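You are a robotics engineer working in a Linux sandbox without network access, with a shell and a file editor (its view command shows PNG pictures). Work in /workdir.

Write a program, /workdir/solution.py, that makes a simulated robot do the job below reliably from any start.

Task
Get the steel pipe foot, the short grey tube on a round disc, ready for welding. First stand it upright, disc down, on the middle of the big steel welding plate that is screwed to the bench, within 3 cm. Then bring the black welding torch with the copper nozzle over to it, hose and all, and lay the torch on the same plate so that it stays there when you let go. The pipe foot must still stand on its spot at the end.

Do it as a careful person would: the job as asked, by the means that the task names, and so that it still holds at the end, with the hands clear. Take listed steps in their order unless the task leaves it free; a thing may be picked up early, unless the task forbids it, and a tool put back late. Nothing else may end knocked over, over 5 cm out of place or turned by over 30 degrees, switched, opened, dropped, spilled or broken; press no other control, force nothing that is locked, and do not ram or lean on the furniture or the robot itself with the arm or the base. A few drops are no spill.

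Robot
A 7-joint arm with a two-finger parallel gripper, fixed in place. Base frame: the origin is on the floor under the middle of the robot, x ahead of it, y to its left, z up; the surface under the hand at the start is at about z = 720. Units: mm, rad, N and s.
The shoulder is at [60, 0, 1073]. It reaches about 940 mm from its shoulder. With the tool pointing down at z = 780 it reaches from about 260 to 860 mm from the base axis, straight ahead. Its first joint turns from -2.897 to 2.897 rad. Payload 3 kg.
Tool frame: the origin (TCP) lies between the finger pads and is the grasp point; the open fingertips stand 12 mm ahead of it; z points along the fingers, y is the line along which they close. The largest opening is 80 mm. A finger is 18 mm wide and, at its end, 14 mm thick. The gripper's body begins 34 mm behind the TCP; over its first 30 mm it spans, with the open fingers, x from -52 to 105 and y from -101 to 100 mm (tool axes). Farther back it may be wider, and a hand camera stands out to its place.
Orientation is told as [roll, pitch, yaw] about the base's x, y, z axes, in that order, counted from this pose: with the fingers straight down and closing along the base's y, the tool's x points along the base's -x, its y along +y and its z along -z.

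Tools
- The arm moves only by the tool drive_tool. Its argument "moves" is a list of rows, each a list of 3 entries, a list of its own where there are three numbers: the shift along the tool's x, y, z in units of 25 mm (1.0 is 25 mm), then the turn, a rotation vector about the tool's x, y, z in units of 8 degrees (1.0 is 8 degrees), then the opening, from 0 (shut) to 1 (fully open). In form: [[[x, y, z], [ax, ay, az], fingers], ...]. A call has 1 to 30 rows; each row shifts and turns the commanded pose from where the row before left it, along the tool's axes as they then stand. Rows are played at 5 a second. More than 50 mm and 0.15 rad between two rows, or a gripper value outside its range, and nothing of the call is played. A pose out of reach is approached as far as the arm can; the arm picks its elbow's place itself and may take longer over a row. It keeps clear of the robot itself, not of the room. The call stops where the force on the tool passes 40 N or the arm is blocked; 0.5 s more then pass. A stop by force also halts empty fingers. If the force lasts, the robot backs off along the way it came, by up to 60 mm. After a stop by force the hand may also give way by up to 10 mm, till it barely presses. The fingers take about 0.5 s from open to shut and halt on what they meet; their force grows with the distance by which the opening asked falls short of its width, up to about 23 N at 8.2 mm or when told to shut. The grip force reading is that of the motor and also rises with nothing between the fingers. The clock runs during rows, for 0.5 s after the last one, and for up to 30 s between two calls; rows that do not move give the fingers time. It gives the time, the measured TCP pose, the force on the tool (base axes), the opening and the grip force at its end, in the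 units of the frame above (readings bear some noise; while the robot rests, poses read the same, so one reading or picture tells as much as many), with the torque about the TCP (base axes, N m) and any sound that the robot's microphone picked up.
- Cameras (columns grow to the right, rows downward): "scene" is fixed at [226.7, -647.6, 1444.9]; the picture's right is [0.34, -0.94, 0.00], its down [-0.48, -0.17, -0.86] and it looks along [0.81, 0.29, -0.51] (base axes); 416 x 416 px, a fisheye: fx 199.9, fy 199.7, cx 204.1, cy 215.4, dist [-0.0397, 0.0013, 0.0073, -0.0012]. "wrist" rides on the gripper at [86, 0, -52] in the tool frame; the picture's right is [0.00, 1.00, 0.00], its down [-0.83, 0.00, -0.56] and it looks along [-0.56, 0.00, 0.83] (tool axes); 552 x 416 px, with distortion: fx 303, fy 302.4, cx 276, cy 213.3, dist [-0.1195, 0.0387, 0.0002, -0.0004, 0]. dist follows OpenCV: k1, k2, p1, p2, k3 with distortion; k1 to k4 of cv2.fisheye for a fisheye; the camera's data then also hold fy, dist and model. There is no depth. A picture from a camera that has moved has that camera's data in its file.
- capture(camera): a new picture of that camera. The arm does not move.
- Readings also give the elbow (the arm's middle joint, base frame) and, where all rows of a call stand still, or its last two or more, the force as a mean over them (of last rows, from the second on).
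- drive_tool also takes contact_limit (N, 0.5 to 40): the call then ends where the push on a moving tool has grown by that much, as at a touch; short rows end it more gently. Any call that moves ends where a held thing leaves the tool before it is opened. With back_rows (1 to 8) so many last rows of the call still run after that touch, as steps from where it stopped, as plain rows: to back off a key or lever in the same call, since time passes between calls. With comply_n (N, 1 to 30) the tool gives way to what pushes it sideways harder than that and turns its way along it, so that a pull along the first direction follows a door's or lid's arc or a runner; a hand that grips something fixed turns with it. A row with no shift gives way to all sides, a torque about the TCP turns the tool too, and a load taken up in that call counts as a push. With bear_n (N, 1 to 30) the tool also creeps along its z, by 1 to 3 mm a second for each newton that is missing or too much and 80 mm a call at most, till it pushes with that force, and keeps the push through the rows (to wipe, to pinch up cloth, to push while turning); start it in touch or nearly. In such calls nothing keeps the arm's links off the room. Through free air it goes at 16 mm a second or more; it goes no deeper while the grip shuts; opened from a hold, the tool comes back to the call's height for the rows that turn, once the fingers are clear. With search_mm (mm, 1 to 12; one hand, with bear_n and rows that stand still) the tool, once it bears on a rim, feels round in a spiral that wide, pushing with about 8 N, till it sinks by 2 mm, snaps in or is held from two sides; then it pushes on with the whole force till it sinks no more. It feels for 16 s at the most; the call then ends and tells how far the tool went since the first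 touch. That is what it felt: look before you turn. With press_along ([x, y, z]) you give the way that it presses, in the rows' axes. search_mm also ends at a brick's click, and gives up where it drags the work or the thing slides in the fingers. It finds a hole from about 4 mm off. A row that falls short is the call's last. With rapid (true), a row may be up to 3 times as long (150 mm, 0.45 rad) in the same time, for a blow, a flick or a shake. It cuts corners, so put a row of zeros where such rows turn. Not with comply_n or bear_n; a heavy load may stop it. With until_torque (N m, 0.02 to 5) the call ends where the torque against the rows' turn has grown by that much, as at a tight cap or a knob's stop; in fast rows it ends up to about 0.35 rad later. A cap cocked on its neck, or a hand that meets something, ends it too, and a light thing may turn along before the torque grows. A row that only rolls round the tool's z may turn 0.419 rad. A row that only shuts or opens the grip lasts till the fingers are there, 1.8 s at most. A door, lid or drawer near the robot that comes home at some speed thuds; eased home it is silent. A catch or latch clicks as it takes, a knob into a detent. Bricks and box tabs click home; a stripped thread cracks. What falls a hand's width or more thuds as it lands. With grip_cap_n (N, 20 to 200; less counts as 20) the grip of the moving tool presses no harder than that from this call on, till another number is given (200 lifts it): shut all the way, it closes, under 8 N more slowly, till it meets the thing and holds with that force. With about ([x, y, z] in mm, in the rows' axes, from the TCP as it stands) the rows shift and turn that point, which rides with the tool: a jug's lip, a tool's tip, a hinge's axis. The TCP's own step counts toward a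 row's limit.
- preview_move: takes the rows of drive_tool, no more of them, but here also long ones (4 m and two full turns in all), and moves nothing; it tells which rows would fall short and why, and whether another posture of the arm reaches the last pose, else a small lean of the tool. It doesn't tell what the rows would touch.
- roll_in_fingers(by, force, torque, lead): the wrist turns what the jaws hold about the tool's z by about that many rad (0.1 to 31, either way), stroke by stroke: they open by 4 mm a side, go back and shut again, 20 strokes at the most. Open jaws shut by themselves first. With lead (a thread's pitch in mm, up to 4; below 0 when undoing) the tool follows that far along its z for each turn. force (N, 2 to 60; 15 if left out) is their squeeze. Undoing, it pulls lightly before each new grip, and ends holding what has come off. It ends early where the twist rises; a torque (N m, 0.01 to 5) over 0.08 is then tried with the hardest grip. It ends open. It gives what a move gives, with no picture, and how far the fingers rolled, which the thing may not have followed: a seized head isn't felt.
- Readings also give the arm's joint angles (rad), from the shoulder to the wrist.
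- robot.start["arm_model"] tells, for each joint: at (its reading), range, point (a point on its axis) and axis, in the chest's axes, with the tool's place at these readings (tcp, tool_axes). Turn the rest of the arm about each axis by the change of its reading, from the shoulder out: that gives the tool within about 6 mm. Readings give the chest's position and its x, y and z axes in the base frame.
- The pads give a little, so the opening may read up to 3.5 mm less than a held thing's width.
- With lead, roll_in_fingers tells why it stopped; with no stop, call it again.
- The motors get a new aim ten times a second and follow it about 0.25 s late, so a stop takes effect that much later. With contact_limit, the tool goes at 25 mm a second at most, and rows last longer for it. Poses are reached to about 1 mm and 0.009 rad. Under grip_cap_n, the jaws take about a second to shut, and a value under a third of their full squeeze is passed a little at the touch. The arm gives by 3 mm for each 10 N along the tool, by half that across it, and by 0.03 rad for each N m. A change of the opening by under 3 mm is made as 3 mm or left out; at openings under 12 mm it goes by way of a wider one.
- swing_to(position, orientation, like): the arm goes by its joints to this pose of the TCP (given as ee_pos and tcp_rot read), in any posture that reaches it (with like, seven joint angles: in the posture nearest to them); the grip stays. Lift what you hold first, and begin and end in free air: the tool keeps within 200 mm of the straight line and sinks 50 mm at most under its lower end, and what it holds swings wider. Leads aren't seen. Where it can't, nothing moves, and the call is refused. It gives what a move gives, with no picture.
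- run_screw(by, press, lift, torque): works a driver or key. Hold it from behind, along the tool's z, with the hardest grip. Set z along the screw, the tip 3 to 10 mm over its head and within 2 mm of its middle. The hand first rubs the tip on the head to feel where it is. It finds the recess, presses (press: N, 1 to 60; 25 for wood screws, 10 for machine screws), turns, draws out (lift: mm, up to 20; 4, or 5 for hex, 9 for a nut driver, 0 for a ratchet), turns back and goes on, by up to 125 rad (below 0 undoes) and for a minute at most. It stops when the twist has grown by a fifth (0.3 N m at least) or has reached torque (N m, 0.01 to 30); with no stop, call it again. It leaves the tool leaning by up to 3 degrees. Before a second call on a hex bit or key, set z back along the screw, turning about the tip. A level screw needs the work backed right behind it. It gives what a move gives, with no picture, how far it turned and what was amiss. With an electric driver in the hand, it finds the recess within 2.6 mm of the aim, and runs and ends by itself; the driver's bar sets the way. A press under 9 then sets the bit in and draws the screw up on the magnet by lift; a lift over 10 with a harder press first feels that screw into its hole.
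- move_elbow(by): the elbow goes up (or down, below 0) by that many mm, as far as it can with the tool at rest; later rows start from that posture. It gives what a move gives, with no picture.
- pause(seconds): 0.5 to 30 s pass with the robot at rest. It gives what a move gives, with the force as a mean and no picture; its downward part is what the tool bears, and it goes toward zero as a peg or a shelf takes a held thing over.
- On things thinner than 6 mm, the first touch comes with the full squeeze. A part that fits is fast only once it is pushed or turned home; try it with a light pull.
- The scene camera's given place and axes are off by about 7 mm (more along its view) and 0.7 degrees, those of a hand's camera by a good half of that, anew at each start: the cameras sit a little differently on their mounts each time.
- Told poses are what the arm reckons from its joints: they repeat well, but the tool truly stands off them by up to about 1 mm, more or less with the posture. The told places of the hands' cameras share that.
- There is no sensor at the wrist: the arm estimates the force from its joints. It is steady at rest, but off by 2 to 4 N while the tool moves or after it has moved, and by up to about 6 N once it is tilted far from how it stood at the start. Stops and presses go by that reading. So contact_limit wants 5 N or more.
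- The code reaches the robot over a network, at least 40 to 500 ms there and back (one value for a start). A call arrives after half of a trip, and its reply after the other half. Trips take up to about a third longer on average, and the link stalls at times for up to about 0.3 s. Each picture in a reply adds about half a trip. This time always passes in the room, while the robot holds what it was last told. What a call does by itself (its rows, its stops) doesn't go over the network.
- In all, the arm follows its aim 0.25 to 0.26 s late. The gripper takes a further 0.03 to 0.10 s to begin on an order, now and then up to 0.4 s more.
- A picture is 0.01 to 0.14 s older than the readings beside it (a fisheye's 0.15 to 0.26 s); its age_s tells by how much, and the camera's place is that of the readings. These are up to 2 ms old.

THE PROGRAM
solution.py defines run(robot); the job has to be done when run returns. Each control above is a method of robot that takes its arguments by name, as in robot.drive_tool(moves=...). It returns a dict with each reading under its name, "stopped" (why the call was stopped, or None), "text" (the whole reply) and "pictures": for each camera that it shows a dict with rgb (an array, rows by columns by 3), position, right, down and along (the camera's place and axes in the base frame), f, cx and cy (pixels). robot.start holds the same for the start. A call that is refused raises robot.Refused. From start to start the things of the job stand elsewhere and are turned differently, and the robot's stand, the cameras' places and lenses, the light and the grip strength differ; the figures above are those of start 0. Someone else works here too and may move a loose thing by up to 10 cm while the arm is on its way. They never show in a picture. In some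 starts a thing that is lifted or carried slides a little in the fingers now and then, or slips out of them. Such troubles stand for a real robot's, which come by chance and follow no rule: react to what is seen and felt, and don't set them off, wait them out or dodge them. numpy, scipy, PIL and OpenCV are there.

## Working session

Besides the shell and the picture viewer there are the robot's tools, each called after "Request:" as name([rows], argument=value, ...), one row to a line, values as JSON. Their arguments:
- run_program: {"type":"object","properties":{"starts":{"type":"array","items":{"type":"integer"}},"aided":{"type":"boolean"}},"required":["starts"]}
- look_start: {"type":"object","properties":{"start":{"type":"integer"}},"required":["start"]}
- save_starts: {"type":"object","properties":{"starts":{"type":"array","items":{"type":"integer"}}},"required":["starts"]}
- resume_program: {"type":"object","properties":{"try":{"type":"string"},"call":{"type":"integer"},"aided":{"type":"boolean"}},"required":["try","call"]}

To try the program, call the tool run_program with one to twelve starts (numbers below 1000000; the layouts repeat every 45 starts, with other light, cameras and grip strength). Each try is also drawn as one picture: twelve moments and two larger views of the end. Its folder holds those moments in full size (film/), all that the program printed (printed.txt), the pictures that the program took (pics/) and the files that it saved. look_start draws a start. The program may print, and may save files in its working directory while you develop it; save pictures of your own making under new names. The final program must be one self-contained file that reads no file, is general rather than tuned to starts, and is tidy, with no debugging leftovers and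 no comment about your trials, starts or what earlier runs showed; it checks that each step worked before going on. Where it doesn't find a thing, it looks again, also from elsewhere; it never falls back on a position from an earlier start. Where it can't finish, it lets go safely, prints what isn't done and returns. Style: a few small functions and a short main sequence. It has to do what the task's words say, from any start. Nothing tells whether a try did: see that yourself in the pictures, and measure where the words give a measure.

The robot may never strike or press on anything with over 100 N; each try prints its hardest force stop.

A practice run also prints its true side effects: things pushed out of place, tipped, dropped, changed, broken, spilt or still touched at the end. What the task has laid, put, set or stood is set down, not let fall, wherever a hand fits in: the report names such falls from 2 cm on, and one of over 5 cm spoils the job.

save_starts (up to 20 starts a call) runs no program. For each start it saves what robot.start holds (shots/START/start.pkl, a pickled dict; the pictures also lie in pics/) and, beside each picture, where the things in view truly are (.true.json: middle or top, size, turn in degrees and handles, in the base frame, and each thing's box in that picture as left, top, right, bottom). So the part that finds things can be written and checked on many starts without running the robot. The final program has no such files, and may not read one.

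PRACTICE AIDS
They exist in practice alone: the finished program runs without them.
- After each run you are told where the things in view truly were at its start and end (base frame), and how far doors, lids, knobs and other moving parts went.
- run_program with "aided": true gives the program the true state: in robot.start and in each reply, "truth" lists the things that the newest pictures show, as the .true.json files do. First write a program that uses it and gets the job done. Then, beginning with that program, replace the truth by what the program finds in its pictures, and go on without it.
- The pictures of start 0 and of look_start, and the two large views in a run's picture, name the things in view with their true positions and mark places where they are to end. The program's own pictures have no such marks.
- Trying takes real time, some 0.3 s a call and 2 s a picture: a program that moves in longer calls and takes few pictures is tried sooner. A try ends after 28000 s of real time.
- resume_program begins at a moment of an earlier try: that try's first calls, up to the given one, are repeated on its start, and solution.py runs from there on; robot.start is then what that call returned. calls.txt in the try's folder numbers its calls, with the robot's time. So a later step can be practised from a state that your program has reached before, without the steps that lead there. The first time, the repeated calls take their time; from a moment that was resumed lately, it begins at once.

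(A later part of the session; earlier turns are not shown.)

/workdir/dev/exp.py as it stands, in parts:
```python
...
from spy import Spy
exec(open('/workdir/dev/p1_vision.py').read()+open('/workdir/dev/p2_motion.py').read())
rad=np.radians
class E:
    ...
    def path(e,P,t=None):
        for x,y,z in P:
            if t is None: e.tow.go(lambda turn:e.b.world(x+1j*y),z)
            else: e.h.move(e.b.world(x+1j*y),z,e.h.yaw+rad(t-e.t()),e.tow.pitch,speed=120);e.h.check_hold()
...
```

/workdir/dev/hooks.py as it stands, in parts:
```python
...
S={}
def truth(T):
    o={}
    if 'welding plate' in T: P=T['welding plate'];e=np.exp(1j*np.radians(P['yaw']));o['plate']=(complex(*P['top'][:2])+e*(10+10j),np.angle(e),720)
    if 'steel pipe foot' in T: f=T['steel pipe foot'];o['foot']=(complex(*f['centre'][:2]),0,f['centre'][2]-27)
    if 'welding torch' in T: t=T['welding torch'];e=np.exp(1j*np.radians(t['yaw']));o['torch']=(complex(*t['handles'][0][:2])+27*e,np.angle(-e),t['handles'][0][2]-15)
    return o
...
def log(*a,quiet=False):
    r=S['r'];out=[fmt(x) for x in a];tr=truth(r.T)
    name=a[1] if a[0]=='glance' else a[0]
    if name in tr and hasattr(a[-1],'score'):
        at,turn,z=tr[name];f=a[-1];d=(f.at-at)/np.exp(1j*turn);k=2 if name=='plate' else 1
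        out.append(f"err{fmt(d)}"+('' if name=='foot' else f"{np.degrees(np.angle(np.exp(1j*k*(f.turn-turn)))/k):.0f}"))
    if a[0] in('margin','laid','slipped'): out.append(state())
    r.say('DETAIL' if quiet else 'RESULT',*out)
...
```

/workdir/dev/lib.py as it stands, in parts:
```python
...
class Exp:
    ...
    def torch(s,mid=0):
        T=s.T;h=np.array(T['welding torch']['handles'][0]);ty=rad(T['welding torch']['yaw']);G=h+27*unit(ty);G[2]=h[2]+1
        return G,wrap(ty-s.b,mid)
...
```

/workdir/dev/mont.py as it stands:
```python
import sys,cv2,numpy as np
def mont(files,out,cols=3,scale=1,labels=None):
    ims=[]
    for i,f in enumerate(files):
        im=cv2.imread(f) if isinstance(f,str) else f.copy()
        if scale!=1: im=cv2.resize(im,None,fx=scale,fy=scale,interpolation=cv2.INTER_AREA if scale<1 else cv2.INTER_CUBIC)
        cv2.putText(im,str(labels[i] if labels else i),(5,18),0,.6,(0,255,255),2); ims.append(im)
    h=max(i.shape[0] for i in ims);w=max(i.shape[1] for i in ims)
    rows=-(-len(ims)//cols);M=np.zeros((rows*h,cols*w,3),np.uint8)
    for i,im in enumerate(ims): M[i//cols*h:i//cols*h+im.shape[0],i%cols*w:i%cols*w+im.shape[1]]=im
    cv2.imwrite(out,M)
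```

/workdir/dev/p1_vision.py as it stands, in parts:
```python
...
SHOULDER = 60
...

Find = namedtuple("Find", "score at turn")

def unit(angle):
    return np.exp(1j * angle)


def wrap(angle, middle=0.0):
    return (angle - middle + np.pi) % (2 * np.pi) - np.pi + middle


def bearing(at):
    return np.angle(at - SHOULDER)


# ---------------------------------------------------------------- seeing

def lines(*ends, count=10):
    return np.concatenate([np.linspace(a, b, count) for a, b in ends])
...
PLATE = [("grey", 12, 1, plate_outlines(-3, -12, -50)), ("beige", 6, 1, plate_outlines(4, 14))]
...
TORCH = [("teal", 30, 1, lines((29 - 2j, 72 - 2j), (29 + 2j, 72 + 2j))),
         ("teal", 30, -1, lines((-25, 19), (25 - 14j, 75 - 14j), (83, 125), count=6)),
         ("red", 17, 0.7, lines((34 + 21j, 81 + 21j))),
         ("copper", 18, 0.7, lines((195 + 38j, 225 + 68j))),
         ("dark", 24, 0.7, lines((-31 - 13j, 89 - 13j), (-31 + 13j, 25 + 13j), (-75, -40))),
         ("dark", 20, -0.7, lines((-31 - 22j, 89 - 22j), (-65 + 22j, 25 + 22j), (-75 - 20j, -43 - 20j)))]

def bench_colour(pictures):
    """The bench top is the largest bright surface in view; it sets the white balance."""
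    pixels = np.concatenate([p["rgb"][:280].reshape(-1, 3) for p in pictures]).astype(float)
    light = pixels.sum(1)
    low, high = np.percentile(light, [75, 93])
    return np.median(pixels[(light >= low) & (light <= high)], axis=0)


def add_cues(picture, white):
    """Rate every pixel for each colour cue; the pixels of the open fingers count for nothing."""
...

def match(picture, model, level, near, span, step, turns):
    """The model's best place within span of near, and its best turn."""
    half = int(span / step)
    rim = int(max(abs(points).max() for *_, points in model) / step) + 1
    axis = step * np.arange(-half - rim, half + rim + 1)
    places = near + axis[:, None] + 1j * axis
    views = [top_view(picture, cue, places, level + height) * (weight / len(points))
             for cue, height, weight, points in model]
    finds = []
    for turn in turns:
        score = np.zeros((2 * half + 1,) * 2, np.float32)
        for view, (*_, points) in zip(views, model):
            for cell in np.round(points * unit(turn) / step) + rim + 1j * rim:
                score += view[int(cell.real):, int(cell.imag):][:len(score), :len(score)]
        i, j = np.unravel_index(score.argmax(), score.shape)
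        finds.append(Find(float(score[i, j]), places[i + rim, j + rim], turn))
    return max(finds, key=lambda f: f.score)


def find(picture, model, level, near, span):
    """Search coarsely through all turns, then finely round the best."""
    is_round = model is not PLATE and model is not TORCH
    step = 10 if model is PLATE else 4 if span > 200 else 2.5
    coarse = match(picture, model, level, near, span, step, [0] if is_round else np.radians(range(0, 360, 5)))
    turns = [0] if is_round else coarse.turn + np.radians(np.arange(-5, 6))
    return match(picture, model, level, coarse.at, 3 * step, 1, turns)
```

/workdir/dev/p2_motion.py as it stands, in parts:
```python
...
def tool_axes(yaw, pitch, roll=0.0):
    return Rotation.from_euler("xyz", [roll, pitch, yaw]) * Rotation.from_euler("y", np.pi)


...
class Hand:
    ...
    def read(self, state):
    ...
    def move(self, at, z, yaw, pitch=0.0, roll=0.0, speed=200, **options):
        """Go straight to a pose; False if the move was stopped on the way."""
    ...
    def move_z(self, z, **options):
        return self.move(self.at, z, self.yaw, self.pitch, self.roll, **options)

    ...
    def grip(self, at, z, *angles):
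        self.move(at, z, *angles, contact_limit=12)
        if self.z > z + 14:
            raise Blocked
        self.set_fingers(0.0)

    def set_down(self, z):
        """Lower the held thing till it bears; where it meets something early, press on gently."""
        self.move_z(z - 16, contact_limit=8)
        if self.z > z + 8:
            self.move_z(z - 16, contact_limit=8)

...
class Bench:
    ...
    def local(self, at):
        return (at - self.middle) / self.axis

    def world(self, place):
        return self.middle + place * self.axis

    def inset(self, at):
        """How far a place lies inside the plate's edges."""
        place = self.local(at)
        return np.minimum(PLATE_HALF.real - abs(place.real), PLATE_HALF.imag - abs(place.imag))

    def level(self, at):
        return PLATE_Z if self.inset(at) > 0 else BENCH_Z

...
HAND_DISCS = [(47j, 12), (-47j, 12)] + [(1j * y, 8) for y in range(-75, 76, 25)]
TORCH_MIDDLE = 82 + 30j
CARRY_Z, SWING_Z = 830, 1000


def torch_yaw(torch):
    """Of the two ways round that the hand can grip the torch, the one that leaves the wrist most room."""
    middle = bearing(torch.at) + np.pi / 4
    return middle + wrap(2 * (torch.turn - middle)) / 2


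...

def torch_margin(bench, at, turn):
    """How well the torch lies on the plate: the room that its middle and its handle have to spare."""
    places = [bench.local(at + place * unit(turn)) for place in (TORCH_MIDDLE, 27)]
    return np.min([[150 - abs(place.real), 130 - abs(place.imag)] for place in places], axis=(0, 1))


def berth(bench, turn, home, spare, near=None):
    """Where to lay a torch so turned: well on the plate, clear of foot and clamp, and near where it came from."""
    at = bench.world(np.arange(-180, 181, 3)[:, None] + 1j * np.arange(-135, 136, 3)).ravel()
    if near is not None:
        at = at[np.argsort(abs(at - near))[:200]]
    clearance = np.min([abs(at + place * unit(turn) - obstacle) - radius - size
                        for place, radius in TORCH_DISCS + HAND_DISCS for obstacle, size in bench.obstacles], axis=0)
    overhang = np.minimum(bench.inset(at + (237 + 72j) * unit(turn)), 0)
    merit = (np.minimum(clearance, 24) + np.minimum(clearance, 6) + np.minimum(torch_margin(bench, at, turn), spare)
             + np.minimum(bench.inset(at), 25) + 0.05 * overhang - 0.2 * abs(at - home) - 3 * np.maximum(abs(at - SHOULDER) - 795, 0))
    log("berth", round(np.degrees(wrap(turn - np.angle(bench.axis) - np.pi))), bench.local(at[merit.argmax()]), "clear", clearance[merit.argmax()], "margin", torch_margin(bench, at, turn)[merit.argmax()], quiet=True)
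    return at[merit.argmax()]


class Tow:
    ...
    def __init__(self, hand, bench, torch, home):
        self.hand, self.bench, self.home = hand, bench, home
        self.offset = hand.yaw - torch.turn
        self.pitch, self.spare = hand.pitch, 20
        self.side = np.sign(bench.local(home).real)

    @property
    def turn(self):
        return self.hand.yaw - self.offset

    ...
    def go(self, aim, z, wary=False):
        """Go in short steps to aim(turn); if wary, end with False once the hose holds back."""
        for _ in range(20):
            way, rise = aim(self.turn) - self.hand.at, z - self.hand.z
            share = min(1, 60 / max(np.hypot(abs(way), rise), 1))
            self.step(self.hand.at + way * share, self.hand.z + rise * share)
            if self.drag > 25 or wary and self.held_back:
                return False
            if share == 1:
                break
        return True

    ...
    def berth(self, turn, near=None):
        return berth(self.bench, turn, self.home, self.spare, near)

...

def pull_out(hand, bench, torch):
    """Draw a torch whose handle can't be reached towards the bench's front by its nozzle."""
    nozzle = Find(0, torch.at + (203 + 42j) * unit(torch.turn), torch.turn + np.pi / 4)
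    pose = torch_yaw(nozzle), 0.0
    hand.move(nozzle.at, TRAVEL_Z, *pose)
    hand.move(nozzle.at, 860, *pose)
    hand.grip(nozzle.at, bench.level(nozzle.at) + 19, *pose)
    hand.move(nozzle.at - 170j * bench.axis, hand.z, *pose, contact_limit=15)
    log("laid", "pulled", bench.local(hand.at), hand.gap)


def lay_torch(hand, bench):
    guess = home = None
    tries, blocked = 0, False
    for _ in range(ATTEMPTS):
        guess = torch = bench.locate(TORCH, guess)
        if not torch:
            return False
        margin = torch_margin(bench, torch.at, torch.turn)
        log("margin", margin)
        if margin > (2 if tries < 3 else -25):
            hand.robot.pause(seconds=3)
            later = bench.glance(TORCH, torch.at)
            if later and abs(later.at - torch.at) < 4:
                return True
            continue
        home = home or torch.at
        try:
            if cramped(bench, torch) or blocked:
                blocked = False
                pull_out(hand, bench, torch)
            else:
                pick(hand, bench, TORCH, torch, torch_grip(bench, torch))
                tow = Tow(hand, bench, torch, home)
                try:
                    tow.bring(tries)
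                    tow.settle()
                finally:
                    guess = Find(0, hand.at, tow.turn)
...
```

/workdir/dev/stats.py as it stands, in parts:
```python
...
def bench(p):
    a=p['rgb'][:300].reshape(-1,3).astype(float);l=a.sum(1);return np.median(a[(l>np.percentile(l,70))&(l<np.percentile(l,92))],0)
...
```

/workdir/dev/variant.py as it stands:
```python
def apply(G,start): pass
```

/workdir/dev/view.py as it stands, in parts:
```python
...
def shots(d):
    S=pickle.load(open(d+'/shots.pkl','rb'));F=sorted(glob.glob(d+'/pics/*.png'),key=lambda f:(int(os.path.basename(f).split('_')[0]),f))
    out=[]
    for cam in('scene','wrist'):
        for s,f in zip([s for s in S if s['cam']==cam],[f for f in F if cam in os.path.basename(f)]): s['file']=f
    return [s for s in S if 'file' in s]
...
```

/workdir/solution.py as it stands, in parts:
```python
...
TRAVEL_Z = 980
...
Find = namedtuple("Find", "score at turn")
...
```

```bash
cd /workdir/dev; cat view.py | head -40; grep "glance torch" ../runs/025_start42/log.txt | head -8
```

```text
import sys,glob,pickle
from common import *
def rundir(s,back=1): return sorted(glob.glob(f'/workdir/runs/*_start{s}'),key=lambda d:int(os.path.basename(d).split('_')[0]))[-back]
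def shots(d):
    S=pickle.load(open(d+'/shots.pkl','rb'));F=sorted(glob.glob(d+'/pics/*.png'),key=lambda f:(int(os.path.basename(f).split('_')[0]),f))
    out=[]
    for cam in('scene','wrist'):
        for s,f in zip([s for s in S if s['cam']==cam],[f for f in F if cam in os.path.basename(f)]): s['file']=f
    return [s for s in S if 'file' in s]
def scenes(d,size=270):
    S=shots(d);P=[s['truth']['welding plate'] for s in S if 'welding plate' in s['truth']][0];a=np.radians(P['yaw']);ims=[]
    pts=np.array([[P['top'][0]+x*np.cos(a)-y*np.sin(a),P['top'][1]+x*np.sin(a)+y*np.cos(a),z] for x in(-150,400,1050) for y in(-480,60) for z in(700,950)])
    for s in S[2:]:
        if s['cam']!='scene': continue
        p=pic(s['file']);u=project(p,pts);u=np.clip(u[u[:,0]>-90],0,415);lo,hi=u.min(0),u.max(0);c=(lo+hi)/2;h=max(hi-lo)/2
        M=np.array([[size/2/h,0,size/2-c[0]*size/2/h],[0,size/2/h,size/2-c[1]*size/2/h]])
        ims.append(cv2.warpAffine(np.clip(p['rgb'][...,::-1]*1.3,0,255).astype(np.uint8),M,(size,size),flags=cv2.INTER_CUBIC))
    return ims
if __name__=='__main__':
    mode=sys.argv[1];ims=[];L=[]
    if mode=='s':
        for s in sys.argv[2:]:
            I=scenes(rundir(s),330);I=I[:10]+[I[0]*0]*(-len(I[:10])%5);ims+=I;L+=[f'{s}.{i}' for i in range(len(I))]
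        mont(ims,'/workdir/dev/t.png',5,1,L)
    else:
        tags=mode.split(',')
        for s in sys.argv[2:]:
            for x in shots(rundir(s)):
                if x['tag'] in tags: ims.append(x['file']);L.append(f"{s} {x['tag']}")
        mont(ims,'/workdir/dev/t.png',4,.7,L)
RESULT glance torch s2.60 err(3,-6)2
RESULT glance torch s2.04 err(0,1)-1
RESULT glance torch s1.54 err(0,-9)-8
RESULT glance torch s1.62 err(-5,-15)-3
RESULT glance torch s1.29 err(-2,-24)10
RESULT glance torch s1.74 err(0,-16)-2
RESULT glance torch s1.30 err(-1,-24)9
RESULT glance torch s1.80 err(-0,-16)-2
```

```bash
cd /workdir/dev; cat common.py | head -30; cat > rolltest.py <<'EOF'
from view import *
import p1_vision as V, hooks, time
from p1_vision import *
def rolled(model, roll):
    out=[]
    for cue,height,weight,points in model:
        if cue!='dark':
            s=(points.imag+1j*(height-15))*unit(roll)
            height,points=15+s.imag.mean(),points.real+1j*s.real
        out.append((cue,height,weight,points))
    return out
rows=[]
for d in sorted(glob.glob('/workdir/runs/02[0-9]_start*')):
    try: S=[s for s in shots(d) if s['cam']=='wrist']
    except Exception: continue
    if len(S)<5: continue
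    def P(s): return {**s['meta'],'rgb':cv2.imread(s['file'])[...,::-1]}
    white=bench_colour([P(s) for s in S[1:4]]);last=None;n=0
    for s in S[5:-1]:
        if 'welding torch' not in s['seen']: continue
        t=s['truth']['welding torch'];at,turn,z=hooks.truth(s['truth'])['torch']
        if t['tilt']<12 or abs(complex(*s['last']['ee_pos'][:2])-at)>130 or n>=2: continue
        n+=1;p=add_cues(P(s),white);lev=732 if z>729 else 720
        o=f"{os.path.basename(d)} tilt{t['tilt']} z{s['last']['ee_pos'][2]:.0f}"
        for r in (0,30,60,90):
            M=rolled(TORCH,np.radians(r));V.TORCH=M
            f=find(p,M,lev,at,60);e=(f.at-at)/unit(turn)
            o+=f" | {r}: {f.score:.2f} ({e.real:.0f},{e.imag:.0f}) {np.degrees(wrap(f.turn-turn)):.0f}"
        print(o)
EOF
python3 rolltest.py
```

```text
import pickle,json,os,numpy as np,cv2
from mont import mont
def load(s):
    d=pickle.load(open(f'/workdir/shots/{s}/start.pkl','rb'));T={}
    for c in('scene','wrist'):
        for t in json.load(open(f'/workdir/shots/{s}/pics/000_{c}.true.json'))['things']: T[t['name']]=t
    return d,T
def project(p,P):
    R=np.array([p['right'],p['down'],p['along']]);q=(P-np.array(p['position']))@R.T
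    z=np.maximum(q[...,2],1e-6);x=q[...,0]/z;y=q[...,1]/z;k=p['dist']
    if p['model']=='fisheye':
        r=np.hypot(q[...,0],q[...,1])+1e-9;t=np.arctan2(r,q[...,2]);td=t*(1+k[0]*t**2+k[1]*t**4+k[2]*t**6+k[3]*t**8)
        x=q[...,0]/r*td;y=q[...,1]/r*td;ok=t<1.15
    else:
        r2=x*x+y*y;g=1+k[0]*r2+k[1]*r2**2+k[4]*r2**3;ok=(q[...,2]>0)&(r2<2)
        x,y=x*g+2*k[2]*x*y+k[3]*(r2+2*x*x),y*g+k[2]*(r2+2*y*y)+2*k[3]*x*y
    uv=np.stack([p['f']*x+p['cx'],p['fy']*y+p['cy']],-1);uv[~ok]=-99
    return uv
def ortho(p,plate,z,xr=(-400,1100),yr=(-500,300),res=2):
    a=np.radians(plate['yaw']);X,Y=np.meshgrid(np.arange(xr[0],xr[1],res),np.arange(yr[1],yr[0],-res))
    P=np.stack([plate['top'][0]+X*np.cos(a)-Y*np.sin(a),plate['top'][1]+X*np.sin(a)+Y*np.cos(a),0*X+z],-1)
    uv=project(p,P).astype(np.float32)
    return cv2.remap(np.ascontiguousarray(p['rgb'][...,::-1]),uv[...,0],uv[...,1],cv2.INTER_LINEAR)
def pic(path):
    p=json.load(open(path.replace('.png','.json')));p['rgb']=cv2.imread(path)[...,::-1].copy()
    for k in('position','right','down','along','dist'):p[k]=np.array(p[k])
    return p
021_start3 tilt21 z972 | 0: 2.12 (-3,2) -2 | 30: 1.44 (-4,13) -4 | 60: 1.44 (-6,15) 0 | 90: 1.65 (-3,11) 8
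021_start3 tilt21 z804 | 0: 1.80 (-5,2) -1 | 30: 1.10 (-8,4) 7 | 60: 1.06 (-10,9) 6 | 90: 1.37 (-4,10) 6
022_start10 tilt44 z971 | 0: 2.01 (3,-6) 1 | 30: 2.47 (-1,2) -1 | 60: 2.38 (-4,4) 4 | 90: 1.76 (-8,6) 8
022_start10 tilt44 z804 | 0: 1.75 (-4,-9) -1 | 30: 1.82 (-3,-5) 2 | 60: 1.77 (-4,-1) 3 | 90: 0.91 (6,-15) 28
022_start29 tilt32 z971 | 0: 2.70 (-5,-3) 2 | 30: 2.96 (-6,2) 1 | 60: 2.81 (-10,4) 5 | 90: 2.21 (-16,8) 9
022_start29 tilt32 z792 | 0: 1.75 (-4,-6) 1 | 30: 2.15 (-4,-0) -1 | 60: 1.91 (-3,3) 3 | 90: 1.11 (-22,3) 7
022_start34 tilt21 z971 | 0: 2.25 (-0,2) 1 | 30: 1.42 (-1,1) 5 | 60: 1.55 (1,14) 1 | 90: 1.32 (-16,2) 16
022_start34 tilt21 z971 | 0: 2.28 (-0,2) 1 | 30: 1.46 (-1,1) 5 | 60: 1.53 (1,14) 1 | 90: 1.32 (-16,3) 16
022_start42 tilt59 z1209 | 0: 2.46 (-2,-8) -2 | 30: 2.97 (-3,-0) -2 | 60: 3.02 (-1,2) 2 | 90: 2.41 (-6,2) 8
022_start42 tilt59 z971 | 0: 2.46 (-0,-15) -2 | 30: 2.69 (-5,-8) -1 | 60: 2.64 (-5,-6) 3 | 90: 2.19 (-6,-4) 6
025_start34 tilt15 z971 | 0: 2.43 (-1,1) 0 | 30: 1.91 (-1,5) 1 | 60: 2.10 (-7,8) 5 | 90: 1.62 (-8,5) 13
025_start34 tilt15 z804 | 0: 1.88 (-6,1) 2 | 30: 1.19 (-4,21) -14 | 60: 1.18 (-5,25) -12 | 90: 1.25 (-0,29) -8
025_start42 tilt69 z971 | 0: 1.54 (-4,-9) -7 | 30: 1.81 (-2,-7) -2 | 60: 2.16 (-2,-2) -1 | 90: 1.86 (-3,-2) 2
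025_start42 tilt69 z971 | 0: 1.64 (-5,-14) -3 | 30: 1.92 (-2,-7) -3 | 60: 2.18 (-2,-4) 0 | 90: 1.89 (-4,-2) 2
```

```bash
cd /workdir/dev; python3 - <<'EOF'
import re
s=open('p1_vision.py').read()
s=s.replace('Find = namedtuple("Find", "score at turn")','Find = namedtuple("Find", "score at turn roll", defaults=[0.0])')
s=s.replace('''def bench_colour(''','''def rolled(model, roll):
    """The torch's model as it looks once the hose has rolled it about its handle, nozzle up."""
    for cue, height, weight, points in model:
        section = (points.imag + 1j * (height - 15)) * unit(0 if cue == "dark" else roll)
        yield cue, 15 + section.imag.mean(), weight, points.real + 1j * section.real


def bench_colour(''')
s=s.replace('''def match(picture, model, level, near, span, step, turns):
    """The model's best place within span of near, and its best turn."""
''','''def match(picture, model, level, near, span, step, turns, roll):
    """The model's best place within span of near, and its best turn."""
    model = list(rolled(model, roll))
''')
s=s.replace("places[i + rim, j + rim], turn))","places[i + rim, j + rim], turn, roll))")
a=s.index("def find(")
s=s[:a]+'''def find(picture, model, level, near, span):
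    """Search coarsely through all turns, then finely round the best."""
    is_round = model is not PLATE and model is not TORCH
    step = 10 if model is PLATE else 4 if span > 200 else 2.5
    rolls = np.radians([0, 55, 30, 85, -20] if model is TORCH else [0])
    turns = [0] if is_round else np.radians(range(0, 360, 5))
    coarse = best(match(picture, model, level, near, span, step, turns, roll) for roll in rolls[:2])
    turns = [0] if is_round else coarse.turn + np.radians(np.arange(-7, 8))
    return best(match(picture, model, level, coarse.at, 4 * step, 1, turns, roll) for roll in rolls)
'''
s=s.replace("    return max(finds, key=lambda f: f.score)","    return best(finds)")
s=s.replace('''def bearing(at):
    return np.angle(at - SHOULDER)
''','''def bearing(at):
    return np.angle(at - SHOULDER)


def best(finds):
    return max(finds, key=lambda find: find.score)
''')
open('p1_vision.py','w').write(s)
EOF
cat > rolltest.py <<'EOF'
from view import *
import hooks, time
from p1_vision import *
E=[]
for d in sorted(glob.glob('/workdir/runs/02[0-9]_start*')):
    try: S=[s for s in shots(d) if s['cam']=='wrist']
    except Exception: continue
    if len(S)<5: continue
    def P(s): return {**s['meta'],'rgb':cv2.imread(s['file'])[...,::-1]}
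    white=bench_colour([P(s) for s in S[1:4]]);last=None;n=0
    for s in S[5:-1]:
        if 'welding torch' not in s['seen']: continue
        t=s['truth']['welding torch'];at,turn,z=hooks.truth(s['truth'])['torch']
        if abs(complex(*s['last']['ee_pos'][:2])-at)>130 or n>=6 or s['last']['ee_pos'][2]>1000: continue
        n+=1;p=add_cues(P(s),white);lev=732 if z>729 else 720
        o=f"{os.path.basename(d)} tilt{t['tilt']} z{s['last']['ee_pos'][2]:.0f}"
        t0=time.time();f=find(p,TORCH,lev,at,190 if s['last']['ee_pos'][2]>900 else 40);e=(f.at-at)/unit(turn);E.append((f.score,e.real,e.imag,np.degrees(wrap(f.turn-turn)),time.time()-t0))
        if t['tilt']>12 or abs(e)>9 or f.score<1.75 or abs(f.roll)>.6: print(o,f"{f.score:.2f} ({e.real:.0f},{e.imag:.0f}) {np.degrees(wrap(f.turn-turn)):.0f} roll {np.degrees(f.roll):.0f}")
print(len(E));print(np.percentile(E,[0,5,50,95,100],axis=0).round(2))
EOF
python3 rolltest.py
```

```text
021_start3 tilt21 z972 2.45 (-3,-1) 0 roll -20
021_start3 tilt21 z804 1.82 (-5,1) -1 roll -20
021_start3 tilt21 z971 2.49 (-4,-3) 1 roll -20
021_start3 tilt21 z804 1.87 (-7,0) 0 roll -20
022_start10 tilt44 z971 2.47 (-2,1) -1 roll 30
022_start10 tilt44 z804 1.82 (-3,-5) 2 roll 30
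022_start10 tilt46 z971 1.93 (-0,0) -1 roll 30
022_start10 tilt46 z971 2.01 (-0,1) -2 roll 30
022_start29 tilt32 z971 2.96 (-6,2) 1 roll 30
022_start29 tilt32 z792 2.16 (-5,-0) -1 roll 30
022_start29 tilt41 z971 1.98 (-3,4) -3 roll 30
022_start29 tilt41 z971 1.96 (-3,4) -3 roll 30
022_start34 tilt21 z971 2.55 (0,-1) 1 roll -20
022_start34 tilt21 z971 2.57 (0,-1) 1 roll -20
022_start34 tilt21 z901 1.88 (-4,-2) 0 roll -20
022_start42 tilt59 z971 2.69 (-4,-8) -1 roll 30
022_start42 tilt59 z792 2.26 (-6,-2) 0 roll 55
025_start34 tilt15 z971 2.53 (-1,-4) 2 roll -20
025_start34 tilt15 z804 1.88 (-6,1) 2 roll 0
025_start42 tilt69 z971 2.16 (-1,-4) 0 roll 55
025_start42 tilt69 z971 2.20 (-1,-5) 0 roll 55
025_start42 tilt69 z804 1.75 (-2,-3) 0 roll 55
025_start42 tilt69 z970 2.09 (-2,-7) 2 roll 55
100
[[ 1.75 -7.72 -7.87 -3.    0.21]
 [ 1.87 -6.35 -5.99 -2.    0.23]
 [ 2.53 -2.04 -1.15  1.    0.33]
 [ 3.01  2.23  4.28  3.    0.44]
 [ 3.07  4.05  7.    3.    0.58]]
```

```bash
cd /workdir/dev; python3 - <<'EOF'
s=open('p2_motion.py').read()
def rep(a,b):
    global s
    assert s.count(a)==1,(a,s.count(a)); s=s.replace(a,b)
rep("self.move(at, z, *angles, contact_limit=12)","self.move(at, z, *angles, speed=14, contact_limit=12)")
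rep('''        self.move_z(z - 16, contact_limit=8)
        if self.z > z + 8:
            self.move_z(z - 16, contact_limit=8)''','''        for _ in range(2):
            if self.z > z + 8:
                self.move_z(z - 16, speed=14, contact_limit=8)''')
rep('''            share = min(1, 60 / max(np.hypot(abs(way), rise), 1))
            self.step(self.hand.at + way * share, self.hand.z + rise * share)
            if self.drag > 25 or wary and self.held_back:
                return False
''','''            against = -(self.hand.pull * unit(-np.angle(way))).real
            if against > TAUT and abs(way) > 10:
                return False
            share = min(1, (60 if against < 8 else 25) / max(np.hypot(abs(way), rise), 1))
            self.step(self.hand.at + way * share, self.hand.z + rise * share)
            if self.hand.stopped or wary and self.held_back:
                return False
''')
rep("CARRY_Z, SWING_Z = 830, 1000","CARRY_Z, SWING_Z = 830, 1000\nTAUT = 13")
rep('''def torch_margin(bench, at, turn):
    """How well the torch lies on the plate: the room that its middle and its handle have to spare."""
    places = [bench.local(at + place * unit(turn)) for place in (TORCH_MIDDLE, 27)]
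''','''def torch_margin(bench, at, turn, *rolls):
    """How well the torch lies on the plate: the room that its middle and its handle have to spare."""
    places = [bench.local(at + place * unit(turn)) for place in (27, *(82 + 30j * np.cos(rolls)))]
''')
rep("TORCH_MIDDLE = 82 + 30j\n","")
rep('''    merit = (np.minimum(clearance, 24) + np.minimum(clearance, 6) + np.minimum(torch_margin(bench, at, turn), spare)
             + np.minimum(bench.inset(at), 25) + 0.05 * overhang - 0.2 * abs(at - home) - 3 * np.maximum(abs(at - SHOULDER) - 795, 0))
''','''    margin = torch_margin(bench, at, turn, 0, 1.2)
    merit = (0.6 * np.minimum(clearance, 24) + 2 * np.minimum(clearance, 7) + np.minimum(margin, spare) + np.minimum(margin, 8)
             + np.minimum(bench.inset(at), 25) + 0.08 * overhang - 0.2 * abs(at - home) - 3 * np.maximum(abs(at - SHOULDER) - 795, 0))
''')
rep('"margin", torch_margin(bench, at, turn)[merit.argmax()]','"margin", margin[merit.argmax()]')
rep("margin = torch_margin(bench, torch.at, torch.turn)","margin = torch_margin(bench, torch.at, torch.turn, torch.roll)")
a=s.index("def pull_out");b=s.index("def lay_torch")
s=s[:a]+'''def pull_out(hand, bench, torch, by_nozzle):
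    """Draw a torch whose handle can't be reached towards the bench's front, by its nozzle or its tail."""
    place, bend = (203 + 42j, np.pi / 4) if by_nozzle else (-95, 0)
    hold = Find(0, torch.at + place * unit(torch.turn), torch.turn + bend)
    yaw = torch_yaw(hold)
    lean = np.radians(np.interp(abs(hold.at - SHOULDER), [740, 820], [0, 14])) * unit(bearing(hold.at) - yaw)
    angles = yaw, -lean.real, lean.imag
    hand.move(hold.at, TRAVEL_Z, *angles)
    hand.move(hold.at, 880, *angles)
    hand.grip(hold.at, bench.level(hold.at) + 19, *angles)
    hand.move(hold.at - 150j * bench.axis, hand.z, *angles, contact_limit=15)
    log("laid", "pulled", bench.local(hand.at), hand.gap)


'''+s[b:]
rep("tries, blocked = 0, False","tries, pulls, blocked = 0, 0, False")
rep('''                blocked = False
                pull_out(hand, bench, torch)''','''                blocked, pulls = False, pulls + 1
                pull_out(hand, bench, torch, pulls % 2)''')
open('p2_motion.py','w').write(s)
EOF
./build; python3 - <<'EOF'
import sys;sys.path.insert(0,'/workdir')
import solution as S,numpy as np
S.log=lambda *a,**k:None
# lean sign check: tool z should point outward
for yaw in (0.3,1.8,-1.2):
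    lean=np.radians(14)*S.unit(0.3-yaw);print(S.tool_axes(yaw,-lean.real,lean.imag).apply([0,0,1]).round(2))
class B(S.Bench):
    def __init__(s): s.middle=500+640j;s.axis=S.unit(np.radians(-45));s.obstacles=[(s.middle,28),(s.world(156+88j),30)]
b=B();S.log=lambda *a,**k:print(a[1],f"({a[2].real:.0f},{a[2].imag:.0f})",round(a[4]),round(a[6]),end='; ')
for t in range(-180,180,15): S.berth(b,np.radians(t+180-45),b.world(480-130j),20)
EOF
```

```text
[ 0.23  0.07 -0.97]
[ 0.23  0.07 -0.97]
[ 0.23  0.07 -0.97]
-180 (48,-111) 24 19; -165 (54,-117) 20 20; -150 (63,-123) 27 20; -135 (90,-117) 9 10; -120 (27,-123) 24 30; -105 (69,-123) 25 33; -90 (114,-123) 24 34; -75 (135,-123) 38 22; -60 (144,-90) 26 20; -45 (147,-51) 25 22; -30 (153,-21) 16 20; -15 (156,-102) 21 20; 0 (156,-78) 39 21; 15 (156,-45) 26 20; 30 (153,-24) 24 20; 45 (147,-9) 24 22; 60 (150,-30) 21 14; 75 (87,27) 13 55; 90 (108,-36) 13 12; 105 (81,-36) 20 18; 120 (66,-18) 8 17; 135 (-96,-12) 23 68; 150 (24,-78) 17 20; 165 (42,-99) 31 20; 
```

```bash
cd /workdir/dev; python3 - <<'EOF'
s=open('p2_motion.py').read()
a="    at = bench.world(np.arange(-180, 181, 3)[:, None] + 1j * np.arange(-135, 136, 3)).ravel()"
assert a in s
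s=s.replace(a,"    side = np.sign(bench.local(home).real)\n    at = bench.world(side * np.arange(0, 181, 3)[:, None] + 1j * np.arange(-135, 136, 3)).ravel()")
open('p2_motion.py','w').write(s)
EOF
./build
```

```text
(no output)
```

Request:
run_program(starts=[38,42,41,2,4,5,6,7], aided=true)

```text
start 38: the program ran to its end; ended at 258 s after 111 calls; force stops 0; side effects: none; picture: runs/026_start38/film.png
truly, at the start (base frame, mm): steel pipe foot middle [482.0, 347.0, 747.0], turned -36.0 degrees; welding plate top [502.0, 700.0, 732.0], turned -45.0 degrees; welding torch middle [786.0, 317.0, 734.0], turned 119.0 degrees
truly, at the end (base frame, mm): steel pipe foot middle [520.0, 700.0, 759.0], turned -2.0 degrees; welding plate top [502.0, 700.0, 732.0], turned -45.0 degrees; welding torch middle [494.0, 565.0, 743.0], turned 84.0 degrees
truly, parts that move: drive wheel turns from 0 (shut) to 360 (open) degrees: 0 at the start, 0 to 0 on the way, 0 at the end; bench grinder start button slides from 0 (shut) to 5 (open) mm: -0 at the start, -0 to -0 on the way, -0 at the end; torch trigger slides from 0 (shut) to 5 (open) mm: -0 at the start, -0 to -0 on the way, -0 at the end; bench grinder stop button slides from 0 (shut) to 5 (open) mm: -0 at the start, -0 to -0 on the way, -0 at the end; spool lid turns from 0 (shut) to 100 (open) degrees: -0 at the start, -0 to -0 on the way, -0 at the end

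start 42: the program ran to its end; ended at 286 s after 153 calls; force stops 0; side effects: torch hose is still touched; picture: runs/026_start42/film.png
truly, at the start (base frame, mm): steel pipe foot middle [455.0, 262.0, 747.0], turned -39.0 degrees; welding plate top [650.0, 340.0, 732.0], turned -90.0 degrees; welding torch middle [546.0, -304.0, 735.0], turned -25.0 degrees; pliers middle [652.0, 577.0, 728.0], turned 5.0 degrees
truly, at the end (base frame, mm): steel pipe foot middle [664.0, 332.0, 759.0], turned -49.0 degrees; welding plate top [650.0, 340.0, 732.0], turned -90.0 degrees; welding torch middle [157.0, 287.0, 604.0], turned 104.0 degrees; torch trigger middle [147.0, 294.0, 623.0], slid to -0.0 (shut 0.0, open 5.0); torch hose middle [276.0, -126.0, 858.0]
truly, parts that move: drive wheel turns from 0 (shut) to 360 (open) degrees: 0 at the start, 0 to 0 on the way, 0 at the end; torch trigger slides from 0 (shut) to 5 (open) mm: -0 at the start, -0 to -0 on the way, -0 at the end; welder power switch turns from 0 (shut) to 90 (open) degrees: 90 at the start, 89.6 to 90 on the way, 90 at the end; bench grinder stop button slides from 0 (shut) to 5 (open) mm: -0 at the start, -0 to -0 on the way, -0 at the end; bench grinder start button slides from 0 (shut) to 5 (open) mm: -0 at the start, -0 to -0 on the way, -0 at the end; spool lid turns from 0 (shut) to 100 (open) degrees: -0 at the start, -0 to -0 on the way, -0 at the end; trigger mode switch turns from 0 (shut) to 90 (open) degrees: 0 at the start, 0 to 0 on the way, 0 at the end; upper bench drawer slides from 0 (shut) to 360 (open) mm: 0 at the start, 0 to 0 on the way, 0 at the end
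Not done: the torch does not lie on the plate.

start 41: the program ran to its end; ended at 165 s after 96 calls; force stops 0; side effects: none; picture: runs/026_start41/film.png
truly, at the start (base frame, mm): steel pipe foot middle [414.0, 361.0, 747.0], turned -136.0 degrees; welding plate top [537.0, 665.0, 732.0], turned -45.0 degrees; welding torch middle [715.0, 261.0, 735.0], turned -2.0 degrees
truly, at the end (base frame, mm): steel pipe foot middle [555.0, 665.0, 759.0], turned -118.0 degrees; welding plate top [537.0, 665.0, 732.0], turned -45.0 degrees; welding torch middle [566.0, 513.0, 747.0], turned -16.0 degrees
truly, parts that move: torch trigger slides from 0 (shut) to 5 (open) mm: -0 at the start, -0 to -0 on the way, -0 at the end; drive wheel turns from 0 (shut) to 360 (open) degrees: 0 at the start, 0 to 0 on the way, 0 at the end; welder power switch turns from 0 (shut) to 90 (open) degrees: 90 at the start, 90 to 90 on the way, 90 at the end; bench grinder start button slides from 0 (shut) to 5 (open) mm: -0 at the start, -0 to -0 on the way, -0 at the end; bench grinder stop button slides from 0 (shut) to 5 (open) mm: -0 at the start, -0 to -0 on the way, -0 at the end; current dial turns from -60 (shut) to 60 (open) degrees: 0 at the start, 0 to 0 on the way, 0 at the end

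start 2: the program ran to its end; ended at 113 s after 65 calls; force stops 0; side effects: none; picture: runs/026_start2/film.png
truly, at the start (base frame, mm): steel pipe foot middle [229.0, 293.0, 747.0], turned 45.0 degrees; welding torch middle [643.0, 132.0, 735.0], turned -147.0 degrees; torch trigger middle [631.0, 113.0, 735.0], slid to -0.0 (shut 0.0, open 5.0); bench grinder start button middle [793.0, 299.0, 765.0], slid to -0.0 (shut 0.0, open 5.0); bench grinder stop button middle [824.0, 268.0, 765.0], slid to -0.0 (shut 0.0, open 5.0); earth lead middle [818.0, 250.0, 728.0]
truly, at the end (base frame, mm): welding torch middle [477.0, 550.0, 747.0], turned -104.0 degrees
truly, parts that move: torch trigger slides from 0 (shut) to 5 (open) mm: -0 at the start, -0 to -0 on the way, -0 at the end; bench grinder start button slides from 0 (shut) to 5 (open) mm: -0 at the start, -0 to -0 on the way, -0 at the end; bench grinder stop button slides from 0 (shut) to 5 (open) mm: -0 at the start, -0 to -0 on the way, -0 at the end; drive wheel turns from 0 (shut) to 360 (open) degrees: 0 at the start, 0 to 0 on the way, 0 at the end; welder power switch turns from 0 (shut) to 90 (open) degrees: 90 at the start, 90 to 90 on the way, 90 at the end; current dial turns from -60 (shut) to 60 (open) degrees: 0 at the start, 0 to 0 on the way, 0 at the end; upper bench drawer slides from 0 (shut) to 360 (open) mm: 0 at the start, 0 to 0 on the way, 0 at the end

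start 4: the program ran to its end; ended at 165 s after 99 calls; force stops 0; side effects: none; picture: runs/026_start4/film.png
truly, at the start (base frame, mm): steel pipe foot middle [532.0, 334.0, 747.0], turned -151.0 degrees; welding plate top [537.0, 665.0, 732.0], turned -45.0 degrees; welding torch middle [818.0, 199.0, 735.0], turned -158.0 degrees; torch trigger middle [802.0, 183.0, 735.0], slid to -0.0 (shut 0.0, open 5.0)
truly, at the end (base frame, mm): steel pipe foot middle [558.0, 666.0, 759.0], turned -127.0 degrees; welding plate top [537.0, 665.0, 732.0], turned -45.0 degrees; welding torch middle [583.0, 556.0, 747.0], turned -119.0 degrees
truly, parts that move: torch trigger slides from 0 (shut) to 5 (open) mm: -0 at the start, -0 to -0 on the way, -0 at the end; drive wheel turns from 0 (shut) to 360 (open) degrees: 0 at the start, 0 to 0 on the way, 0 at the end; bench grinder start button slides from 0 (shut) to 5 (open) mm: -0 at the start, -0 to -0 on the way, -0 at the end; bench grinder stop button slides from 0 (shut) to 5 (open) mm: -0 at the start, -0 to -0 on the way, -0 at the end; bench scale tare button slides from 0 (shut) to 2 (open) mm: -0 at the start, -0 to -0 on the way, -0 at the end

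start 5: the program ran to its end; ended at 151 s after 87 calls; force stops 0; side effects: none; picture: runs/026_start5/film.png
truly, at the start (base frame, mm): steel pipe foot middle [327.0, 266.0, 747.0], turned -102.0 degrees; welding plate top [467.0, 665.0, 732.0], turned -45.0 degrees; welding torch middle [586.0, 258.0, 735.0], turned -41.0 degrees; torch trigger middle [607.0, 251.0, 735.0], slid to -0.0 (shut 0.0, open 5.0)
truly, at the end (base frame, mm): steel pipe foot middle [483.0, 665.0, 759.0], turned -90.0 degrees; welding plate top [467.0, 665.0, 732.0], turned -45.0 degrees; welding torch middle [459.0, 521.0, 747.0], turned -60.0 degrees
truly, parts that move: torch trigger slides from 0 (shut) to 5 (open) mm: -0 at the start, -0 to -0 on the way, -0 at the end; drive wheel turns from 0 (shut) to 360 (open) degrees: 0 at the start, 0 to 0 on the way, 0 at the end; bench grinder start button slides from 0 (shut) to 5 (open) mm: -0 at the start, -0 to -0 on the way, -0 at the end

start 6: the program ran to its end; ended at 156 s after 90 calls; force stops 0; side effects: none; picture: runs/026_start6/film.png
truly, at the start (base frame, mm): steel pipe foot middle [216.0, 413.0, 747.0], turned -35.0 degrees; welding plate top [466.0, 665.0, 732.0], turned -45.0 degrees; welding torch middle [576.0, 284.0, 735.0], turned 18.0 degrees
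truly, at the end (base frame, mm): steel pipe foot middle [484.0, 666.0, 759.0], turned -46.0 degrees; welding plate top [466.0, 665.0, 732.0], turned -45.0 degrees; welding torch middle [489.0, 500.0, 747.0], turned -8.0 degrees
truly, parts that move: torch trigger slides from 0 (shut) to 5 (open) mm: -0 at the start, -0 to -0 on the way, -0 at the end; drive wheel turns from 0 (shut) to 360 (open) degrees: 0 at the start, 0 to 0 on the way, 0 at the end; bench grinder start button slides from 0 (shut) to 5 (open) mm: -0 at the start, -0 to -0 on the way, -0 at the end; bench grinder stop button slides from 0 (shut) to 5 (open) mm: -0 at the start, -0 to -0 on the way, -0 at the end

start 7: the program ran to its end; ended at 149 s after 96 calls; force stops 0; side effects: none; picture: runs/026_start7/film.png
truly, at the start (base frame, mm): steel pipe foot middle [408.0, 295.0, 747.0], turned -123.0 degrees; welding plate top [502.0, 629.0, 732.0], turned -45.0 degrees; welding torch middle [635.0, 288.0, 735.0], turned -48.0 degrees
truly, at the end (base frame, mm): steel pipe foot middle [521.0, 626.0, 759.0], turned -116.0 degrees; welding plate top [502.0, 629.0, 732.0], turned -45.0 degrees; welding torch middle [488.0, 483.0, 747.0], turned -56.0 degrees
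truly, parts that move: torch trigger slides from 0 (shut) to 5 (open) mm: -0 at the start, -0 to -0 on the way, -0 at the end; drive wheel turns from 0 (shut) to 360 (open) degrees: 0 at the start, 0 to 0 on the way, 0 at the end; bench grinder start button slides from 0 (shut) to 5 (open) mm: -0 at the start, -0 to -0 on the way, -0 at the end
```

```bash
cd /workdir/dev; cat > res <<'EOF'
#!/bin/bash
for s in "$@"; do d=$(ls -d /workdir/runs/*_start$s | sort -V | tail -1); echo -n "== $s: "; grep RESULT $d/log.txt | grep -v "${SKIP:-glance\|RESULT plate\|RESULT clamp\|RESULT cover 0.[01]}" | sed 's/RESULT //;s/  */ /g;s/glance //;s/ tilt0//g;s/ z73[23]//' | sed 's/ foot (-\?[0-9],-\?[0-9])//;s/^margin -[0-9][0-9][0-9] \(.*\) centre.*/\1]/;s/^\(margin [0-9.]*\) .*/\1/;s/^\(laid (.*\) \[.*/\1/;s/ [0-9]*x[0-9]* a/ a/' | uniq | head -${N:-20} | tr '\n' ';'; echo -n " el$(grep -o ' el [0-9]*' $d/log.txt | cut -c5- | sort -n | head -1)"; echo; done
EOF
./res 38 42 41 2 4 5 6 7
```

```text
== 38: [grip (381,-88) z721 t164 tilt5];slipped Blocked (372,-111) 770 [grip (381,-88) z721 t164 tilt5 centre (462,-80)];[grip (381,-88) z721 t164 tilt5];laid pulled (582,-250) 17.4 [grip (381,-236) z721 t165 tilt2 centre (462,-228)];[grip (381,-233) z722 t166 tilt9];easy True 2.8 (37,-84);laid (1,-67) 755 t 129 1.2 -0.18 33.9;margin 19.3;END [grip (13,-67) z742 t129 tilt36 centre (80,-111)];rag (-85,61) a-29; el1053
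== 42: [grip (639,-33) z720 t65];slipped Missed (648,-43) 790 [grip (655,-35) z720 t75 tilt1 centre (664,-116)];[grip (651,-34) z720 t78];slipped Blocked (662,-42) 772 [grip (651,-34) z720 t78 centre (664,-114)];[grip (651,-34) z720 t78];laid pulled (646,-392) 16.3 [grip (641,-180) z723 t77 tilt2 centre (653,-260)];[grip (600,-222) z720 t103];slipped Missed (396,-244) 809 [grip (395,-297) t119 tilt12 centre (456,-349)];[grip (185,-413) z787 t160 tilt60];cover 0.88;laid pulled (78,-513) 0.00 [grip (0,-566) z574 t-163 tilt59 centre (36,-526)];END [grip (5,-544) z635 t-165 tilt58 centre (43,-505)];rag none; el1229
== 41: [grip (438,-97) z721 t43 tilt1];easy False 4.1 (313,-206);drawn 14.3;laid (159,-39) 759 t 31 0.75 -0.00 33.9;margin 4.9;END [grip (171,-34) t29 centre (118,-97)];rag (-0,2) a6; el1100
== 2: [grip (506,-292) z720 t-102];easy True 3.3 (141,-98);laid (144,-84) 748 t -59 1.8 -0.08 33.8;margin 19.3;END [grip (143,-83) t-59 centre (78,-33)];rag (-69,102) a34; el1122
== 4: [grip (516,-222) z720 t-113];easy False 3.8 (196,-164);drawn 4.8;laid (143,-122) 748 t -74 2.5 0.06 33.8;margin 9.6;END [grip (149,-119) t-74 centre (100,-55)];rag (-68,56) a-2; el1101
== 5: [grip (435,-179) z720 t4];easy False 5.9 (237,-130);drawn 4.8;laid (162,-108) 750 t -15 0.76 -0.04 33.8;margin 11.1;END [grip (168,-108) t-15 centre (86,-117)];rag (-39,8) a0; el1138
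== 6: [grip (345,-121) z720 t63];easy False 4.1 (267,-220);drawn 5.7;laid (157,-41) 750 t 37 1.4 0.16 34.0;margin 6.6;END [grip (166,-41) t37 tilt1 centre (123,-110)];rag (-9,-4) a3; el1163
== 7: [grip (402,-131) z720 t-3];easy False 3.9 (268,-130);drawn 4.4;laid (163,-102) 750 t -11 2.1 -0.02 34.0;margin 14.0;END [grip (164,-108) t-11 centre (83,-123)];rag (-31,-2) a0; el1175
```

View /workdir/runs/026_start42/film.png

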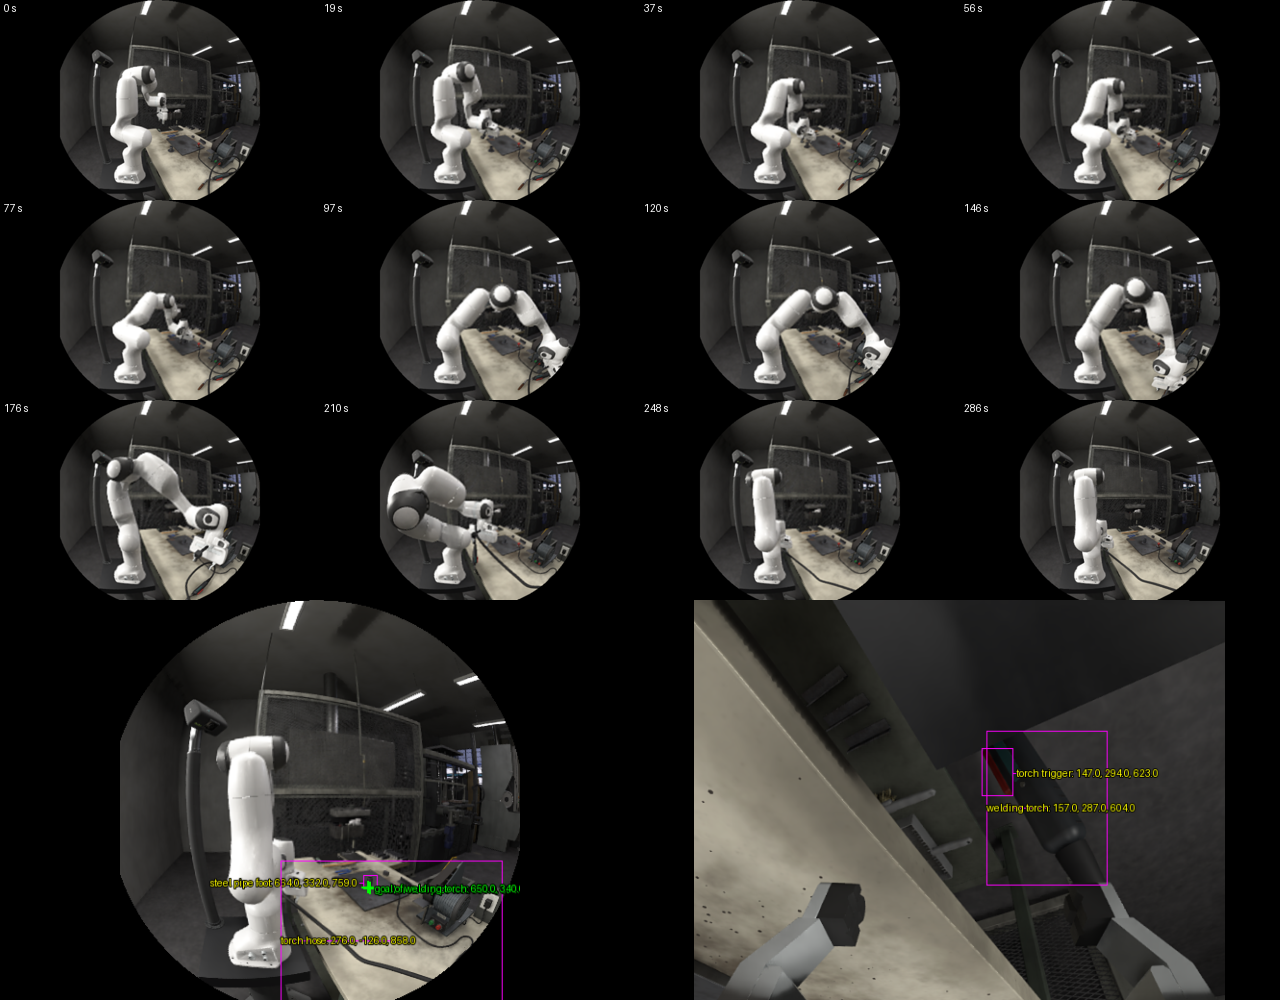

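```bash
cd /workdir/dev; cat o.py; for s in 38 41 2 4 5 6 7; do grep "RESULT END" ../runs/026_start$s/log.txt | grep -o "foot ([^)]*)"; done | tr '\n' ' '
```

```text
from view import *
ims=[]
for d in sys.argv[2:]:
    S=shots('/workdir/runs/'+d.replace('s','_start'));P=dict(S[-1]['truth']['welding plate']);a=np.radians(P['yaw'])
    P['top']=np.array(P['top'])+10*np.array([np.cos(a)-np.sin(a),np.sin(a)+np.cos(a),0])
    x=[x for x in S if x['tag']==sys.argv[1]][0];im=ortho(pic(x['file']),P,724,(100,1300),(-500,150),1.5)
    for X in range(200,1300,100): cv2.line(im,(int((X-100)/1.5),0),(int((X-100)/1.5),6),(0,255,255));cv2.putText(im,str(X),(int((X-100)/1.5)-12,18),0,.4,(0,255,255))
    for Y in range(-400,150,100): cv2.putText(im,str(Y),(0,int((150-Y)/1.5)+4),0,.4,(0,255,255))
    ims.append(im)
mont(ims,'t.png',2,1,['']*9)
foot (3,3) foot (3,3) foot (-2,-0) foot (4,6) foot (1,1) foot (2,3) foot (6,1) 
```

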